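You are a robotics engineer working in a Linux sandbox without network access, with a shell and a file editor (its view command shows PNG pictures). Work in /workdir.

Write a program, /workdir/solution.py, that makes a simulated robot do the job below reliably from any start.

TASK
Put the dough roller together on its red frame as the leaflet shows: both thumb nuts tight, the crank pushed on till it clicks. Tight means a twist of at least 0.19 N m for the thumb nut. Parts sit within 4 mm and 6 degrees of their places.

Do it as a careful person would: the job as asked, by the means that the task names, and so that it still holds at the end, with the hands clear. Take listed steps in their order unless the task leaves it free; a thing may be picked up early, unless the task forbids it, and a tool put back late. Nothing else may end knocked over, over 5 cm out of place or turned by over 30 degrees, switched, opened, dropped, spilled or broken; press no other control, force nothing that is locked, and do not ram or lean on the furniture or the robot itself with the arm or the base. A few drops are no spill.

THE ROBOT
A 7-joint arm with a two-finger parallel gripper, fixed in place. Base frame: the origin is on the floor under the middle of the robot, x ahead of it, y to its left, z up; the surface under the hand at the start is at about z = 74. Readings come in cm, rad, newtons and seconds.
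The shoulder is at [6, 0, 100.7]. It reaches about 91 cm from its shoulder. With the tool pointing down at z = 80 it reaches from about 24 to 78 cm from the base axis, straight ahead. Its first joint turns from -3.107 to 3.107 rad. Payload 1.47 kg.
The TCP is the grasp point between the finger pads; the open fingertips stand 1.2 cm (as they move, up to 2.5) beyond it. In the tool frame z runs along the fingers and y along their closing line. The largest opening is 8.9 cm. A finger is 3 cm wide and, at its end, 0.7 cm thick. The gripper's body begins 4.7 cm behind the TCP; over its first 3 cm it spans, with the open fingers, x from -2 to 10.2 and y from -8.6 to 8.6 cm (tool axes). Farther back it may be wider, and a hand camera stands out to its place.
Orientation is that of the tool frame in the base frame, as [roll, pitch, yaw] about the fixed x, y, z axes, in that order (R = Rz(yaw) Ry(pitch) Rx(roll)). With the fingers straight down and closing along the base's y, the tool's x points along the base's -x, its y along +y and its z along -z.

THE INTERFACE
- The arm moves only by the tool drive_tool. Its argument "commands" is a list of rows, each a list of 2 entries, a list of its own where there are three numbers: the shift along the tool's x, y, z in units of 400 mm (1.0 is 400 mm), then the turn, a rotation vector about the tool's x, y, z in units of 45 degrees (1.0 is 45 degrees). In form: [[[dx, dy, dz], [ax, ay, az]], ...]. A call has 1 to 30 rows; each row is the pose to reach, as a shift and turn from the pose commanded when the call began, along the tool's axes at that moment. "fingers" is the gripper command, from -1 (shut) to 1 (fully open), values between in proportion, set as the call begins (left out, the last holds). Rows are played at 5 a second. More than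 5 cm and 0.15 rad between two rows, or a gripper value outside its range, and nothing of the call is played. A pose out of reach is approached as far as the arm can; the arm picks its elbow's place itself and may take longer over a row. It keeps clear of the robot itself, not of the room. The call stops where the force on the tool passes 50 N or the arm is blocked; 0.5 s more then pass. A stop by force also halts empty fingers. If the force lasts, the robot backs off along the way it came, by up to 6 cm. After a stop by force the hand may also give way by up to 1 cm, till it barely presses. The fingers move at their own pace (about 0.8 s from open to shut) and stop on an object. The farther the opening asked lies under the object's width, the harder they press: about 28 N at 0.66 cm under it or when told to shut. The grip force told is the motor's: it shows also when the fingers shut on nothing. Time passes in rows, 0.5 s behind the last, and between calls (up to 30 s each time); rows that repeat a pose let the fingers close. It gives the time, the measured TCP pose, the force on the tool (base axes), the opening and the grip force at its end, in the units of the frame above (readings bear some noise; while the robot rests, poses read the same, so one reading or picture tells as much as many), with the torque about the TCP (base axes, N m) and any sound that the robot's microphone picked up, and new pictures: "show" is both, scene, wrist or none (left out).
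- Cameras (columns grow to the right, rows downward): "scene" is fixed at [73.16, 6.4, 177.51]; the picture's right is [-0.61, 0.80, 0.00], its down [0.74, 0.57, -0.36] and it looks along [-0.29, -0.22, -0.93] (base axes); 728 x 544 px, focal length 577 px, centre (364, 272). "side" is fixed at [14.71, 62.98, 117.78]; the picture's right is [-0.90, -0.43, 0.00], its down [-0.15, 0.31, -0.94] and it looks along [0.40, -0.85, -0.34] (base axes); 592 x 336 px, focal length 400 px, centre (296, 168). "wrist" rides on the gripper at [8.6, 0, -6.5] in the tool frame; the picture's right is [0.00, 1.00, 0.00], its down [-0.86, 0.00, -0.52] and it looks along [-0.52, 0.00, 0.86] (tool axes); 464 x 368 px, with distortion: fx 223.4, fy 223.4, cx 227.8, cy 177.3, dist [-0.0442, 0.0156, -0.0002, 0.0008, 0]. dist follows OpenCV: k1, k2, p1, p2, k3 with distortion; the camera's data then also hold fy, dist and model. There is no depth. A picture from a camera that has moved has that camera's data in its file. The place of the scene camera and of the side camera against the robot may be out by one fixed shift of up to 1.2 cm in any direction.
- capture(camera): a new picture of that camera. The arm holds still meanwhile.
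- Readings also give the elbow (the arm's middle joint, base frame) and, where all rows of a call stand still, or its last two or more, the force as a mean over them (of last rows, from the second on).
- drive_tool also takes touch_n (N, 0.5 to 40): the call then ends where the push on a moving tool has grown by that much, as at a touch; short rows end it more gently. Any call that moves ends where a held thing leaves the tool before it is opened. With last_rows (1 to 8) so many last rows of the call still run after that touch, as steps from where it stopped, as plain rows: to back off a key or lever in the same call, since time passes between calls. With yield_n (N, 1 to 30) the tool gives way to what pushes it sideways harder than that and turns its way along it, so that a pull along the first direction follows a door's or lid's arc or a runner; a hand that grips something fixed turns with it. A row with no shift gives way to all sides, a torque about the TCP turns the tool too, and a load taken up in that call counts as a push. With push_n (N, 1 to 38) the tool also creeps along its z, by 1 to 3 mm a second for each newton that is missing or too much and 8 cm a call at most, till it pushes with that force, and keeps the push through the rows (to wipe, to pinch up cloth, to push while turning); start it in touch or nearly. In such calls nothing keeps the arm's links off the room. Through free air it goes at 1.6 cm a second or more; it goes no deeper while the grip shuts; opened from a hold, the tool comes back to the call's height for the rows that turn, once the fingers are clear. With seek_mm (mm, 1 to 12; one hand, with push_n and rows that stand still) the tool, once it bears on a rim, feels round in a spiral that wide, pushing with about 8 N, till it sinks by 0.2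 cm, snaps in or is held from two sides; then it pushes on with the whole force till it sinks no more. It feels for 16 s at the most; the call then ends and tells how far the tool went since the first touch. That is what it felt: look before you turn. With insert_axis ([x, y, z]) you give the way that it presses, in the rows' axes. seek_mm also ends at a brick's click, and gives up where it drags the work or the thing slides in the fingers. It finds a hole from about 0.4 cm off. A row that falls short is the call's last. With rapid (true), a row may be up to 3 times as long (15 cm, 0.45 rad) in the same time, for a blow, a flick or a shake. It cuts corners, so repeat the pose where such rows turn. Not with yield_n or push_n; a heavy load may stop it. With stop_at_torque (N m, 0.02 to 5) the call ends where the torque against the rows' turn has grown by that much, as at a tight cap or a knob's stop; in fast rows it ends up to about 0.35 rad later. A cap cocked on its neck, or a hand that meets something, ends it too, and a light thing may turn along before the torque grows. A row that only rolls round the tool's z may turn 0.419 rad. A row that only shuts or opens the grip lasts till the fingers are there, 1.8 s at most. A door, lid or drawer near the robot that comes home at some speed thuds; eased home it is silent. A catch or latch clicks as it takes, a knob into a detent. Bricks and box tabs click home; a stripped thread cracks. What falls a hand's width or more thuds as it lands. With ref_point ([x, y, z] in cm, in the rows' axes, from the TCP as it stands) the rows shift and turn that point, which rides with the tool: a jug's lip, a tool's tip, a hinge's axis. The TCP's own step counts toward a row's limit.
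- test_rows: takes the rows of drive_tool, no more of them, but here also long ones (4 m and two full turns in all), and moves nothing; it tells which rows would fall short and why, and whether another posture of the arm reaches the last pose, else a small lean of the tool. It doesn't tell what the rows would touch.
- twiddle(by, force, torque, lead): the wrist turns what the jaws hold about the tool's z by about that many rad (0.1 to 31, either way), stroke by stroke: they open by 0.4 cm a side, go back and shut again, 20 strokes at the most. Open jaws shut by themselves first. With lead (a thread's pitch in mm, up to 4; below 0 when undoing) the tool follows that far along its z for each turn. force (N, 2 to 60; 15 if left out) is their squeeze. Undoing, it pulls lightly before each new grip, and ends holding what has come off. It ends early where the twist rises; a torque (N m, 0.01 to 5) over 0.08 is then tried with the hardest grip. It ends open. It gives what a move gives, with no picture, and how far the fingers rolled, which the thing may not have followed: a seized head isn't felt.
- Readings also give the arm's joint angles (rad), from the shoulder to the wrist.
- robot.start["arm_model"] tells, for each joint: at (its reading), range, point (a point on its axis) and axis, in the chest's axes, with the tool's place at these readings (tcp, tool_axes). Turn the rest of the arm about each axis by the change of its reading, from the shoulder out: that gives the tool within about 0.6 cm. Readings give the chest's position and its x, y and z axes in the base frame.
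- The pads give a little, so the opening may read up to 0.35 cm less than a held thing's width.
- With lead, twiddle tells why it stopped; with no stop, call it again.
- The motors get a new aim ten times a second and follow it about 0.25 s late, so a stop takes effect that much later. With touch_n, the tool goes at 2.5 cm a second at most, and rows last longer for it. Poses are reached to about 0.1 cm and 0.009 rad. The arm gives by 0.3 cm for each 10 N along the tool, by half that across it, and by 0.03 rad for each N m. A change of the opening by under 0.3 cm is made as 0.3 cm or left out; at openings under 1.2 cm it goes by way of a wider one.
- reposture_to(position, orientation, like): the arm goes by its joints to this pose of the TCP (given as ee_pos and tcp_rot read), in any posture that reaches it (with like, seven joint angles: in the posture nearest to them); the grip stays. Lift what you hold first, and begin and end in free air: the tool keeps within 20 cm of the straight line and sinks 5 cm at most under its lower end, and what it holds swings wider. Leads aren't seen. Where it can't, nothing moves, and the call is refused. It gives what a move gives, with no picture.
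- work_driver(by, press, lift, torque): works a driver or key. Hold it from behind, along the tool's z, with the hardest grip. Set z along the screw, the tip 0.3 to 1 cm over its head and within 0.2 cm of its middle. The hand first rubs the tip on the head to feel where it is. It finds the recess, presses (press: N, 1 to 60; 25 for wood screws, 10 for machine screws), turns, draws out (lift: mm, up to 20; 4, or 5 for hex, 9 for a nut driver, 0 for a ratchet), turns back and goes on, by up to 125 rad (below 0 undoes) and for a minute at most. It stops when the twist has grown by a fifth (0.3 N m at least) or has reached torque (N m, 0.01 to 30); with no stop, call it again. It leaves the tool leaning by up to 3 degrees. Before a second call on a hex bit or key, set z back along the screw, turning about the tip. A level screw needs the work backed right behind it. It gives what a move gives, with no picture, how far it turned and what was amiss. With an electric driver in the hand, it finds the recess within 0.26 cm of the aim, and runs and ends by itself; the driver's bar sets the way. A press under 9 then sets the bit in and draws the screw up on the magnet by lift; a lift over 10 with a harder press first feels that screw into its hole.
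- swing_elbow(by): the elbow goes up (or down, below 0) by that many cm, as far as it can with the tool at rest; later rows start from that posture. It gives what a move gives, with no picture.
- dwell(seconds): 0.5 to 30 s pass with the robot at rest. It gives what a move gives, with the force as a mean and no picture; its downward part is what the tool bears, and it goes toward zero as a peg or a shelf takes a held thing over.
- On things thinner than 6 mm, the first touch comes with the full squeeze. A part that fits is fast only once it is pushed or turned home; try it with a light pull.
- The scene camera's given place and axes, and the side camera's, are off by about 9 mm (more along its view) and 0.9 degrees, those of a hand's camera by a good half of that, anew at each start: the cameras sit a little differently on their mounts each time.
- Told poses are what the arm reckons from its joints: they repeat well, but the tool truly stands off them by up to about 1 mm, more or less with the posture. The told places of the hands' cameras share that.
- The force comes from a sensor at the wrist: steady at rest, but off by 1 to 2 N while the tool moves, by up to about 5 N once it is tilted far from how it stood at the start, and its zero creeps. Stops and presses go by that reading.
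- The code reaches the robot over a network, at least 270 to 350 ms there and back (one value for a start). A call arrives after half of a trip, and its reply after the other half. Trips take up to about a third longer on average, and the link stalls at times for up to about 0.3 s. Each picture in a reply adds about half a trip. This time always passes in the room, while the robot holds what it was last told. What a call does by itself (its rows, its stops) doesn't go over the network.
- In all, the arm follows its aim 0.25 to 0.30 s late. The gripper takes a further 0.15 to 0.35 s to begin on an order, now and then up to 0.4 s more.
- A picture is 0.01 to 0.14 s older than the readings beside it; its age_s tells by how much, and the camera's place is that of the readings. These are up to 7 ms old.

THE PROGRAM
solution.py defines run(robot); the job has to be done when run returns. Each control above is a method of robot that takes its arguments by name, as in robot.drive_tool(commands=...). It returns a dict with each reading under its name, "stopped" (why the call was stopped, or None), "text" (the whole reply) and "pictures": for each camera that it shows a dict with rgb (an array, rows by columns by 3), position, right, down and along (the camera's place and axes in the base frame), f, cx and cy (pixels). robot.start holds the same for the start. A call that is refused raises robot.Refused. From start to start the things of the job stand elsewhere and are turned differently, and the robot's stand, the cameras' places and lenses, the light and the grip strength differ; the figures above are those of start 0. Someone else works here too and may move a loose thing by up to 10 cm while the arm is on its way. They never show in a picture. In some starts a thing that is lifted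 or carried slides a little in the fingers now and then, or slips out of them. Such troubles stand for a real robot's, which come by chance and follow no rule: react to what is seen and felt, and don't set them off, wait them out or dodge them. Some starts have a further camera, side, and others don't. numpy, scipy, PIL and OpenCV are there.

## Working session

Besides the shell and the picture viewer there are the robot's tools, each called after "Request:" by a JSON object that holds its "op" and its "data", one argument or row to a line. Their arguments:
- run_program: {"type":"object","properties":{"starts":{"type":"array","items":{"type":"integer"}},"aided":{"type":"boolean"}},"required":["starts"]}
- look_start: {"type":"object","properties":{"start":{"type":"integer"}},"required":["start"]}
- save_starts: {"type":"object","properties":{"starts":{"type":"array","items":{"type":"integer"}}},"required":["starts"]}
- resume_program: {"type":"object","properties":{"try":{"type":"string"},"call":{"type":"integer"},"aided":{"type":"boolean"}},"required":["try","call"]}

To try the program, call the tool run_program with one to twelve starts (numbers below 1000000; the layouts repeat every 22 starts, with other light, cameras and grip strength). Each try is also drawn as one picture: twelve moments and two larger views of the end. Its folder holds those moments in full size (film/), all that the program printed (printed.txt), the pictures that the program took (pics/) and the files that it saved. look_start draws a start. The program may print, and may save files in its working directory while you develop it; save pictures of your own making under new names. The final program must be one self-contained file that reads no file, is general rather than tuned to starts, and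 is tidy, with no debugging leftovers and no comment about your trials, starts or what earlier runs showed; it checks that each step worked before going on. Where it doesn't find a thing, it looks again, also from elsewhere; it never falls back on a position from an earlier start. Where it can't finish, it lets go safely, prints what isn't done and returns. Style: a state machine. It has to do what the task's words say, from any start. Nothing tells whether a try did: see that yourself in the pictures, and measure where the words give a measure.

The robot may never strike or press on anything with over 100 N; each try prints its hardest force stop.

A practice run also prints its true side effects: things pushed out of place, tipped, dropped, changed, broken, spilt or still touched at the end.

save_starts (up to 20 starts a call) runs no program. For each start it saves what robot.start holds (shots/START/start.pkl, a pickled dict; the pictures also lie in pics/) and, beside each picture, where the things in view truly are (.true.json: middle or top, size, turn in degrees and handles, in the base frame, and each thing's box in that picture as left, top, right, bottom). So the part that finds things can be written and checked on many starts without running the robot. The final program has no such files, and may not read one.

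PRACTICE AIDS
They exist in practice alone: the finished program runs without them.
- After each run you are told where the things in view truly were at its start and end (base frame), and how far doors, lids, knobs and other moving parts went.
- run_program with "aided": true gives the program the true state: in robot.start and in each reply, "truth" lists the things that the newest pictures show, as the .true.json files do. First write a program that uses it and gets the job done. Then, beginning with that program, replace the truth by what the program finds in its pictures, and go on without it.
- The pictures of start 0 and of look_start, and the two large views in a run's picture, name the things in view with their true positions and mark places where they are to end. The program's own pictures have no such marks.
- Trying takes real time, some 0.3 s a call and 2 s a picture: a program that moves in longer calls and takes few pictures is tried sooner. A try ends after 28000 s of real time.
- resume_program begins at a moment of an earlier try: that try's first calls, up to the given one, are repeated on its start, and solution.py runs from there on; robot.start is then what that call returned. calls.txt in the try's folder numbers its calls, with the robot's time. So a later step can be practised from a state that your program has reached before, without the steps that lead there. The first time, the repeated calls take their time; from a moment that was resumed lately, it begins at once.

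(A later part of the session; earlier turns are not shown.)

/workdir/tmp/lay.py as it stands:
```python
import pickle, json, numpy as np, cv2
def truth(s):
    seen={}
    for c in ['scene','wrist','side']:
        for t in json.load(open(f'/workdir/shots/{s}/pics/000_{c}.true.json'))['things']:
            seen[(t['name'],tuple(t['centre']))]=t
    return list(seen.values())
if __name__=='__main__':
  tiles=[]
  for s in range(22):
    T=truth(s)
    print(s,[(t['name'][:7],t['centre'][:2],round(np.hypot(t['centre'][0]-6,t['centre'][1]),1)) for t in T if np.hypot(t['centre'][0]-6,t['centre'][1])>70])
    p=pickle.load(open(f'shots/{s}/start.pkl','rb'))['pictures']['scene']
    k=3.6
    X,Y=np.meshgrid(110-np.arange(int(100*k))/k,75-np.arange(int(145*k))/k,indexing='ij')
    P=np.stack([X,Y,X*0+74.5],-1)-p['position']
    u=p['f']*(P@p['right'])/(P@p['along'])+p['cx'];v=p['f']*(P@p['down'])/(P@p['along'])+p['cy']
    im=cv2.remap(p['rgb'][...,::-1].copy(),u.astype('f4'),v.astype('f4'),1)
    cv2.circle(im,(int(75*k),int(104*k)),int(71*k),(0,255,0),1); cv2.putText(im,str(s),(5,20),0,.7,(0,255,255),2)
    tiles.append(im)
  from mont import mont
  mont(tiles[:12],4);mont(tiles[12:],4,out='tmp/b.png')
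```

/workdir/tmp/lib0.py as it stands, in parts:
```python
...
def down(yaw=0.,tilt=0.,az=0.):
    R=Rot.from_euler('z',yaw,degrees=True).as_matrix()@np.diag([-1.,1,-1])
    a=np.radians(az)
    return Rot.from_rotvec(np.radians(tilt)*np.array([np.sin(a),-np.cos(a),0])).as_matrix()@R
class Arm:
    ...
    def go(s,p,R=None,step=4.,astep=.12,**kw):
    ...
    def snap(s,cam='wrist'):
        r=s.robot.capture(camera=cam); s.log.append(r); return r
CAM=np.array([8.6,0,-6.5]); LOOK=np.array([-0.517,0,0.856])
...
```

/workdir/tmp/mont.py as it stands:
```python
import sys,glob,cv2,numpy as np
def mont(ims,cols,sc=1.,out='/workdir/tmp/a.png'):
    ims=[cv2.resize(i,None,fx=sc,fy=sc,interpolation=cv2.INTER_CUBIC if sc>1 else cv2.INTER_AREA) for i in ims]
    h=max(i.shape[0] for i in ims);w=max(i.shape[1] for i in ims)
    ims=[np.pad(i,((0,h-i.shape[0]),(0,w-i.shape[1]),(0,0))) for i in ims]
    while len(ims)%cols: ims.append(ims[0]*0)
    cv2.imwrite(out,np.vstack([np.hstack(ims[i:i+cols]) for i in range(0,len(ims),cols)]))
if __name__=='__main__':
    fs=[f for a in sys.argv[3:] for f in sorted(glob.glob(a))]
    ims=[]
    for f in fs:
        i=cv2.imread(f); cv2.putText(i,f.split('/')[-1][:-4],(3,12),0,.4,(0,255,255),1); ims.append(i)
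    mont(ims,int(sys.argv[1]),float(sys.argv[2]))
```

View /workdir/tmp/a.png

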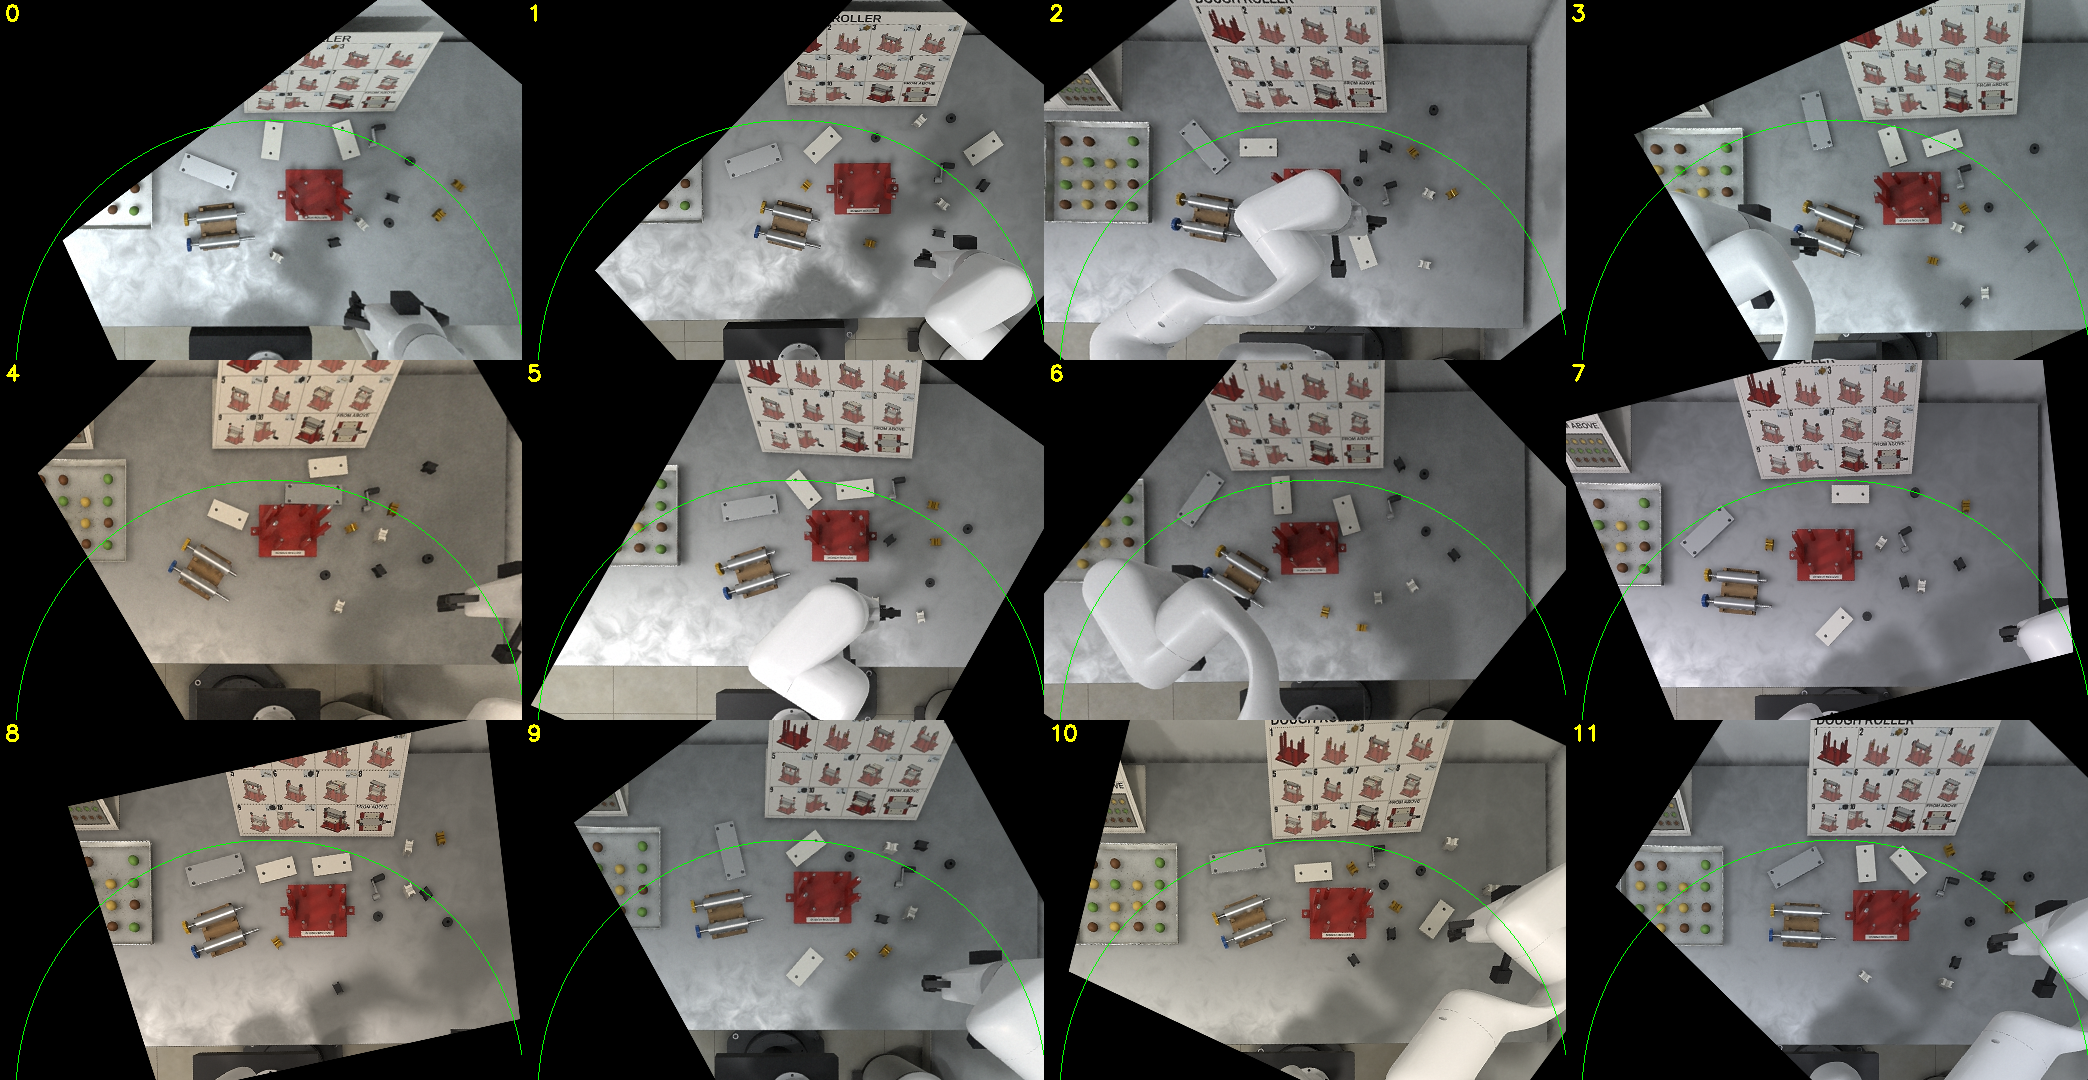

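View /workdir/tmp/b.png

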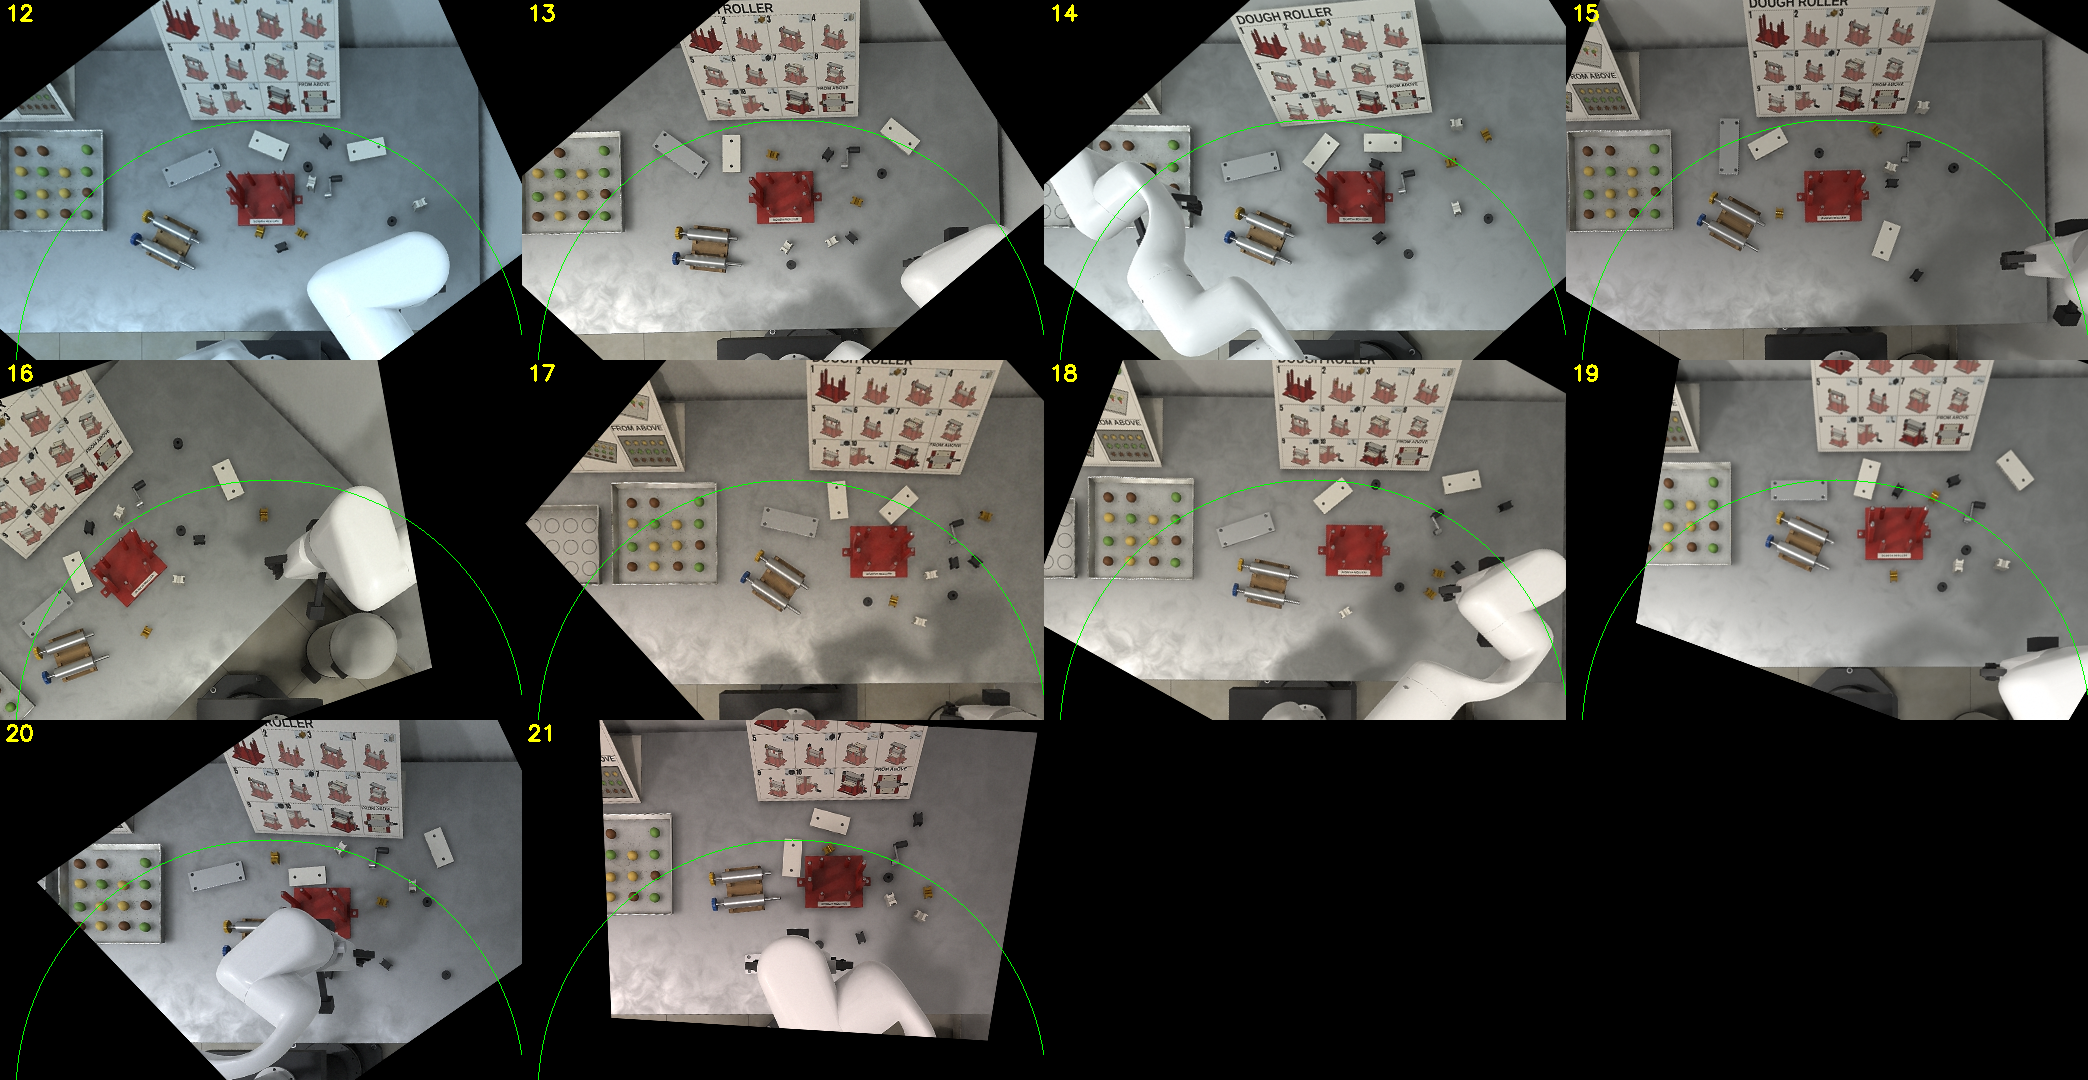

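```bash
cd /workdir; cat > tmp/kin.py <<'E'
import numpy as np
from scipy.spatial.transform import Rotation as Rot
def rotv(v): return Rot.from_rotvec(v).as_matrix()
class Kin:
    def __init__(s,start):
        m=start['arm_model']; C=np.array(start['chest axes']).T; c=np.array(start['chest position'])
        s.q0=np.array(m['at']); s.lim=np.array(m['range'])
        s.pts=np.array(m['point'])+c; s.ax=np.array(m['axis']); s.ax/=np.linalg.norm(s.ax,axis=1)[:,None]
        s.p0=np.array(m['tcp'])+c; s.R0=Rot.from_matrix(np.array(m['tool_axes']).T).as_matrix()
        s.K=[np.cross(np.eye(3),a) for a in s.ax]; s.K2=[k@k for k in s.K]
    def fk(s,q):
        R=np.eye(3);t=np.zeros(3);P=[];A=[]
        for i in range(7):
            P.append(R@s.pts[i]+t);A.append(R@s.ax[i])
            d=q[i]-s.q0[i]
            R=R@(np.eye(3)+np.sin(d)*s.K[i]+(1-np.cos(d))*s.K2[i]); t=P[-1]-R@s.pts[i]
        return R@s.p0+t,R@s.R0,np.array(P),np.array(A)
    def ik(s,p,R,q,it=60):
        q=np.array(q,float)
        for _ in range(it):
            pp,RR,P,A=s.fk(q)
            e=np.r_[(p-pp)/30,Rot.from_matrix(R@RR.T).as_rotvec()]
            if np.abs(e).max()<3e-4: return q,True
            J=np.vstack([np.cross(A,pp-P).T/30,A.T])
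            dq=J.T@np.linalg.solve(J@J.T+1e-4*np.eye(6),e)
            q=np.clip(q+dq*min(1,.4/np.abs(dq).max()),s.lim[:,0]+.03,s.lim[:,1]-.03)
        return q,False
if __name__=='__main__':
    import pickle
    st=pickle.load(open('/workdir/shots/0/start.pkl','rb'));k=Kin(st)
    L=pickle.load(open('/workdir/runs/005_start0/log.pkl','rb'))
    np.set_printoptions(precision=3,suppress=True)
    for l in L[::2]:
        r=l['state'];p,R,P,A=k.fk(r['joint angles']);print(p-r['ee_pos'],Rot.from_matrix(R@Rot.from_euler('xyz',r['tcp_rot']).as_matrix().T).as_rotvec())
    print(k.fk(np.zeros(7)))
    from lib0 import down
    for tilt in (0,10,20,30,40,50,60,70):
        q=np.array([0,.5,0,1.4,0,.9,0]);best=None
        for x in np.arange(65,100,.25):
            q,ok=k.ik(np.array([x,0,75.5]),down(180,tilt),q)
            if ok: best=(x-6,q.copy())
        print(tilt,best)
E
cd tmp; python3 kin.py
```

```text
[0.002 0.022 0.029] [ 0.001 -0.001  0.   ]
[0.007 0.019 0.016] [0.001 0.    0.001]
[ 0.02   0.126 -0.051] [0.001 0.001 0.003]
[0.025 0.047 0.078] [-0.    -0.001 -0.   ]
[-0.003  0.002  0.011] [-0. -0.  0.]
[-0.019  0.067 -0.057] [0.001 0.001 0.001]
[0.045 0.064 0.038] [ 0.001 -0.002 -0.   ]
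[0.013 0.    0.004] [ 0. -0.  0.]
[ 0.032 -0.052  0.076] [-0.001 -0.002 -0.   ]
[0.037 0.035 0.022] [-0.001  0.     0.001]
[0.04  0.006 0.018] [-0.    -0.001  0.001]
[-0.005 -0.032 -0.021] [ 0.     0.001 -0.   ]
(array([ -4.121,   0.014, 188.932]), array([[-1.,  0., -0.],
       [-0., -1.,  0.],
       [-0.,  0.,  1.]]), array([[  6.   ,   0.01 , 100.7  ],
       [  6.   ,   0.01 , 100.7  ],
       [  5.996,   0.01 , 130.005],
       [ 11.244,   0.013, 129.997],
       [  3.482,   0.009, 164.252],
       [  3.482,   0.009, 164.252],
       [ -4.117,   0.01 , 173.952]]), array([[ 0.,  0.,  1.],
       [-0.,  1.,  0.],
       [-0.,  0.,  1.],
       [-0.,  1., -0.],
       [-0.,  0.,  1.],
       [-0.,  1., -0.],
       [-0.,  0.,  1.]]))
0 (np.float64(72.5), array([-0.   ,  1.402, -0.   ,  0.4  ,  0.   ,  1.34 , -0.   ]))
10 (np.float64(76.5), array([-0.   ,  1.361, -0.   ,  0.524,  0.   ,  1.082, -0.   ]))
20 (np.float64(80.25), array([-0.   ,  1.416, -0.   ,  0.49 ,  0.   ,  0.887, -0.   ]))
30 (np.float64(83.25), array([-0.   ,  1.447, -0.   ,  0.519,  0.   ,  0.652, -0.   ]))
40 (np.float64(85.5), array([-0.   ,  1.505, -0.   ,  0.515,  0.   ,  0.424, -0.   ]))
50 (np.float64(86.75), array([-0.   ,  1.56 , -0.   ,  0.528,  0.   ,  0.18 , -0.   ]))
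60 (np.float64(87.0), array([-0.   ,  1.644,  0.   ,  0.501,  0.   , -0.05 , -0.   ]))
70 (np.float64(86.0), array([-0.   ,  1.708,  0.   ,  0.518, -0.   , -0.306, -0.   ]))
```

```bash
cd /workdir; sed -n '1,/^if __name__/p' tmp/kin.py | head -n -1 >> tmp/lib0.py; cat >> tmp/lib0.py <<'E'
def plan_q(k,p,R):
    az=np.arctan2(p[1],p[0]-6); best=None
    for j7 in (0,-2,2):
        q,ok=k.ik(p,R,[az,.3,0,1.5,0,1.2,j7])
        c=abs(q[2])+abs(q[4])*.5
        if ok and (best is None or c<best[0]): best=(c,q)
    return None if best is None else best[1]
def jump(a,k,p,R):
    q=plan_q(k,np.array(p,float),R)
    if q is None: print('no ik',p); return False
    try:
        a.r=a.robot.reposture_to(position=list(map(float,p)),orientation=list(Rot.from_matrix(R).as_euler('xyz')),like=list(q))
    except a.robot.Refused as e:
        print('refused',e); return False
    a.p,a.R=np.array(p,float),R
    print('jump',np.round(q,2),a.r['joint angles'],a.r['t'],a.r['stopped']); return True
def shot(a,cam='wrist',tag=''):
    r=a.snap(cam); r['state']={k:v for k,v in a.r.items() if k not in('pictures',)}; r['tag']=tag
def orbit(a,k,target,dist,yaw,tilt,tag,safe=100):
    # tilt>0 raises the camera's look toward the horizontal
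    R=down(yaw,tilt,yaw)
    p=np.array(target,float)-R@LOOK*dist-R@CAM
    if plan_q(k,p,R) is None: print('skip',tag,yaw,tilt); return
    a.go([a.p[0],a.p[1],max(a.p[2],safe)])
    if not jump(a,k,[p[0],p[1],max(p[2],safe)],R): return
    a.go(p); shot(a,tag=f'{tag} {yaw} {tilt}')
E
cat tmp/lib0.py > solution.py; cat >> solution.py <<'E'
def run(robot):
    a=Arm(robot); k=Kin(robot.start)
    s=robot.start['pictures']['side']; print(s['position'],s['along'])
    c=np.array(s['position'])+42*np.array(s['along']); c[2]=max(c[2]-4,98)
    az=np.degrees(np.arctan2(s['along'][1],s['along'][0]))
    print(c,az)
    a.go([40,0,110])
    for d in (0,90,180,270):
        if jump(a,k,c,down(az+d)):
            for f in ((1,0,-1) if d in (0,180) else (1,-1)):
                a.go(a.p,fingers=f); a.go(a.p); shot(a,'side',f'g {d} {f}'); print(f,a.r['opening'],a.r['ee_pos'])
                if d==0: shot(a,'wrist',f'g {d} {f}')
    a.go([40,0,110],fingers=1)
    T={}
    for t in robot.start['truth']: T.setdefault(t['name'],[]).append(t)
    for n in T: print(n,[(t['centre'],t['yaw']) for t in T[n]])
    for n in ('spacer block','top block','brass bearing block','thumb nut','crank'):
        t=min(T[n],key=lambda t:np.hypot(*t['centre'][:2]))
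        for yaw,tilt in ((10,10),(90,10),(180,-20)) if n!='crank' else ((10,10),(90,10),(180,-10),(45,5),(135,0)):
            orbit(a,k,t['centre'],15,yaw,tilt,n)
    for n in ('long-axled roller',):
        t=T[n][0];u=np.array([-np.sin(np.radians(t['yaw'])),np.cos(np.radians(t['yaw'])),0])
        for d in (-7,7):
            for yaw,tilt in ((10,15),(90 if d<0 else 270,15),(180,-20)):
                orbit(a,k,t['centre']+u*d,16,yaw,tilt,n)
    a.go([a.p[0],a.p[1],100])
    pickle.dump(a.log,open('log.pkl','wb'))
E
python3 -c "
import sys;sys.path.insert(0,'tmp')
from lay import truth
for t in truth(11):print(t['name'],t['centre'],t['yaw'])"; cat shots/11/pics/000_side.json
```

```text
brass bearing block [74.1, -32.8, 74.9] -67.0
brass bearing block [58.0, -50.0, 74.9] -90.0
spacer block [38.2, -8.4, 75.7] 142.0
spacer block [36.3, -31.2, 75.7] 157.0
top block [42.3, -34.4, 75.2] -108.0
top block [66.7, -43.6, 75.2] -12.0
long-axled roller [49.4, 9.0, 76.4] -3.0
short-axled roller [56.4, 9.6, 76.4] -3.0
feed board [70.5, -9.2, 74.5] -175.0
feed board [70.0, -21.1, 74.5] 42.0
top plate [69.4, 10.8, 74.5] 119.0
crank [63.7, -32.3, 74.9] -15.0
thumb nut [53.9, -38.6, 74.7] -83.0
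thumb nut [66.7, -55.4, 74.7] -156.0
{"position": [17.93, 64.9, 120.09], "right": [-0.9025, -0.4307, 0.0], "down": [-0.1471, 0.3081, -0.9399], "along": [0.4048, -0.8483, -0.3414], "f": 439.6, "cx": 296.0, "cy": 168.0, "age_s": 0.071}
```

Request:
{"op": "run_program", "data": {
  "starts": [11],
  "aided": true
}}

```text
start 11: the program ran to its end; ended at 225 s after 122 calls; force stops 0; side effects: none; picture: runs/006_start11/film.png
truly, at the start (base frame, cm): brass bearing block middle [74.1, -32.8, 74.9], turned -67.0 degrees; brass bearing block middle [58.0, -50.0, 74.9], turned -90.0 degrees; spacer block middle [38.2, -8.4, 75.7], turned 142.0 degrees; spacer block middle [36.3, -31.2, 75.7], turned 157.0 degrees; top block middle [42.3, -34.4, 75.2], turned -108.0 degrees; top block middle [66.7, -43.6, 75.2], turned -12.0 degrees; long-axled roller middle [49.4, 9.0, 76.4], turned -3.0 degrees; short-axled roller middle [56.4, 9.6, 76.4], turned -3.0 degrees; feed board middle [70.5, -9.2, 74.5], turned -175.0 degrees; feed board middle [70.0, -21.1, 74.5], turned 42.0 degrees; top plate middle [69.4, 10.8, 74.5], turned 119.0 degrees; crank middle [63.7, -32.3, 74.9], turned -15.0 degrees; thumb nut middle [53.9, -38.6, 74.7], turned -83.0 degrees; thumb nut middle [66.7, -55.4, 74.7], turned -156.0 degrees
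truly, at the end (base frame, cm): brass bearing block middle [74.1, -32.8, 74.9], turned -67.0 degrees; brass bearing block middle [58.0, -50.0, 74.9], turned -90.0 degrees; spacer block middle [38.2, -8.4, 75.7], turned 142.0 degrees; spacer block middle [39.6, -24.9, 75.7], turned 153.0 degrees; top block middle [42.3, -34.4, 75.2], turned -108.0 degrees; top block middle [66.7, -43.6, 75.2], turned -12.0 degrees; long-axled roller middle [49.4, 9.0, 76.4], turned -3.0 degrees; short-axled roller middle [56.4, 9.6, 76.4], turned -3.0 degrees; feed board middle [70.5, -9.2, 74.5], turned -175.0 degrees; feed board middle [70.0, -21.1, 74.5], turned 42.0 degrees; top plate middle [69.4, 10.8, 74.5], turned 119.0 degrees; crank middle [63.7, -32.3, 74.9], turned -15.0 degrees; thumb nut middle [53.9, -38.6, 74.7], turned -83.0 degrees; thumb nut middle [66.7, -55.4, 74.7], turned -156.0 degrees; roller rest middle [53.0, 9.3, 75.0], turned -93.0 degrees; chilled dough ball middle [51.7, 36.4, 75.6], turned -108.0 degrees
[([63.7, -32.3, 74.9], -15.0)]
thumb nut [([53.9, -38.6, 74.7], -83.0), ([66.7, -55.4, 74.7], -156.0)]
jump [-0.29 -0.64 -0.01  2.55  0.08  1.07  2.63] [-0.335, -0.637, 0.021, 2.552, 0.106, 1.073, 2.604] 66.1 None
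jump [-0.34 -0.44 -0.03  2.36  0.16  1.28  1.16] [-0.342, -0.44, -0.026, 2.365, 0.159, 1.283, 1.154] 73.2 None
jump [-0.29 -0.91 -0.06  2.76  0.08  0.96 -0.37] [-0.276, -0.908, -0.068, 2.758, 0.072, 0.96, -0.358] 80.3 None
jump [-0.81  0.   -0.01  1.97  0.17  1.08  2.07] [-0.752, 0.005, -0.072, 1.969, 0.166, 1.079, 2.075] 88.4 None
jump [-0.74  0.19 -0.08  1.69  0.14  1.39  0.71] [-0.792, 0.194, -0.028, 1.689, 0.124, 1.389, 0.717] 95.6 None
jump [-0.9  -0.14 -0.    2.18  0.35  0.91 -1.09] [-0.881, -0.141, -0.024, 2.178, 0.34, 0.916, -1.091] 102.9 None
no ik [np.float64(57.735316277939674), np.float64(-50.04667088155358), 100]
skip brass bearing block 90 10
jump [-0.97  0.65  0.16  1.13  0.18  1.14 -0.91] [-0.962, 0.656, 0.141, 1.115, 0.19, 1.154, -0.918] 110.9 None
jump [-0.72  0.39 -0.02  1.47  0.15  1.18  2.18] [-0.663, 0.393, -0.084, 1.466, 0.178, 1.183, 2.173] 120.0 None
jump [-0.82  0.66  0.15  1.01  0.04  1.59  0.88] [-0.789, 0.656, 0.094, 1.014, 0.075, 1.587, 0.86] 127.2 None
jump [-0.88  0.21  0.1   1.77  0.28  0.93 -0.93] [-0.883, 0.211, 0.108, 1.773, 0.272, 0.923, -0.916] 136.3 None
jump [-0.53  0.56 -0.04  1.22  0.14  1.24  2.37] [-0.476, 0.559, -0.108, 1.222, 0.182, 1.237, 2.354] 147.1 None
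no ik [np.float64(63.7), np.float64(-32.568766895113015), 100]
jump [-0.61  0.48  0.08  1.35  0.06  1.17 -0.57] [-0.621, 0.485, 0.093, 1.339, 0.049, 1.175, -0.56] 157.0 None
jump [-0.55  0.72  0.02  0.92  0.07  1.47  1.82] [-0.55, 0.726, 0.023, 0.918, 0.073, 1.478, 1.815] 166.8 None
jump [-0.49  0.7  -0.03  0.95  0.02  1.49  0.27] [-0.496, 0.702, -0.019, 0.948, 0.01, 1.491, 0.274] 174.0 None
jump [ 0.03 -0.39 -0.01  2.41  0.05  0.86  2.97] [0.014, -0.391, 0.01, 2.409, 0.052, 0.866, 2.964] 183.2 None
jump [-0.13 -0.13  0.01  2.1   0.28  1.22  1.35] [-0.101, -0.129, -0.017, 2.098, 0.274, 1.218, 1.353] 191.1 None
jump [ 0.05 -0.5   0.01  2.53 -0.02  0.76  0.07] [0.056, -0.496, 0.003, 2.529, -0.031, 0.759, 0.08] 197.9 None
jump [ 0.35 -0.27  0.03  2.3  -0.06  0.85 -2.91] [0.389, -0.265, -0.01, 2.302, -0.075, 0.85, -2.896] 206.6 None
jump [ 0.55  0.08 -0.06  1.85 -0.23  1.35 -1.01] [0.347, 0.086, 0.152, 1.84, -0.246, 1.356, -1.002] 214.0 None
jump [ 0.4  -0.34  0.02  2.4  -0.19  0.77  0.54] [0.412, -0.339, 0.014, 2.395, -0.197, 0.777, 0.546] 221.1 None
```

```bash
cd /workdir; head -32 runs/006_start11/printed.txt | cut -c1-200; cat > tmp/lf.py <<'E'
import pickle,sys,cv2,numpy as np
sys.path.insert(0,'tmp')
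from mont import mont
L=pickle.load(open('runs/006_start11/log.pkl','rb'))
def lab(i,t):
    i=np.ascontiguousarray(i);cv2.putText(i,t,(2,10),0,.3,(0,255,255),1);return i
mont([lab(l['pictures']['side']['rgb'][0:280,170:420,::-1],l['tag']) for l in L if 'side' in l['pictures']],5,1.6)
g=lambda i:(255*(i/255.)**.65).astype('u1')
mont([lab(g(l['pictures']['wrist']['rgb'][115:240,160:300,::-1]),l['tag']) for l in L if l['tag'][0] not in 'gl'],5,2.8,'tmp/b.png')
mont([lab(g(l['pictures']['wrist']['rgb'][...,::-1]),l['tag']) for l in L if l['tag'][0] in 'gl' and 'wrist' in l['pictures']],3,1.3,'tmp/c.png')
E
python3 tmp/lf.py
```

```text
[ 17.93  64.9  120.09] [ 0.4048 -0.8483 -0.3414]
[ 34.9316  29.2714 101.7512] -64.49000547078155
jump [ 0.85 -0.22 -0.05  2.13 -0.01  1.23 -1.21] [0.799, -0.223, -0.007, 2.131, -0.002, 1.234, -1.223] 8.2 None
1 8.88 [34.91, 29.24, 101.75]
0 4.44 [34.91, 29.24, 101.75]
-1 0.0 [34.91, 29.24, 101.75]
jump [ 0.74 -0.22  0.05  2.13  0.01  1.23 -2.81] [0.735, -0.223, 0.051, 2.131, 0.014, 1.234, -2.808] 22.0 None
1 8.88 [34.91, 29.27, 101.73]
-1 0.0 [34.91, 29.27, 101.73]
jump [ 0.79 -0.22  0.01  2.13  0.    1.23  1.92] [0.696, -0.225, 0.087, 2.135, 0.021, 1.23, 1.902] 35.9 None
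1 8.88 [34.9, 29.28, 101.71]
0 4.4 [34.9, 29.28, 101.71]
-1 0.0 [34.9, 29.28, 101.71]
jump [ 0.82 -0.22 -0.02  2.13 -0.01  1.23  0.35] [0.815, -0.223, -0.023, 2.129, -0.005, 1.236, 0.349] 49.2 None
1 8.88 [34.95, 29.22, 101.76]
-1 0.0 [34.95, 29.22, 101.76]
brass bearing block [([74.1, -32.8, 74.9], -67.0), ([58.0, -50.0, 74.9], -90.0)]
spacer block [([38.2, -8.4, 75.7], 142.0), ([36.3, -31.2, 75.7], 157.0)]
top block [([42.3, -34.4, 75.2], -108.0), ([66.7, -43.6, 75.2], -12.0)]
long-axled roller [([49.4, 9.0, 76.4], -3.0)]
short-axled roller [([56.4, 9.6, 76.4], -3.0)]
feed board [([70.5, -9.2, 74.5], -175.0), ([70.0, -21.1, 74.5], 42.0)]
top plate [([69.4, 10.8, 74.5], 119.0)]
crank [([63.7, -32.3, 74.9], -15.0)]
thumb nut [([53.9, -38.6, 74.7], -83.0), ([66.7, -55.4, 74.7], -156.0)]
jump [-0.29 -0.64 -0.01  2.55  0.08  1.07  2.63] [-0.335, -0.637, 0.021, 2.552, 0.106, 1.073, 2.604] 66.1 None
jump [-0.34 -0.44 -0.03  2.36  0.16  1.28  1.16] [-0.342, -0.44, -0.026, 2.365, 0.159, 1.283, 1.154] 73.2 None
jump [-0.29 -0.91 -0.06  2.76  0.08  0.96 -0.37] [-0.276, -0.908, -0.068, 2.758, 0.072, 0.96, -0.358] 80.3 None
jump [-0.81  0.   -0.01  1.97  0.17  1.08  2.07] [-0.752, 0.005, -0.072, 1.969, 0.166, 1.079, 2.075] 88.4 None
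jump [-0.74  0.19 -0.08  1.69  0.14  1.39  0.71] [-0.792, 0.194, -0.028, 1.689, 0.124, 1.389, 0.717] 95.6 None
jump [-0.9  -0.14 -0.    2.18  0.35  0.91 -1.09] [-0.881, -0.141, -0.024, 2.178, 0.34, 0.916, -1.091] 102.9 None
no ik [np.float64(57.735316277939674), np.float64(-50.04667088155358), 100]
```

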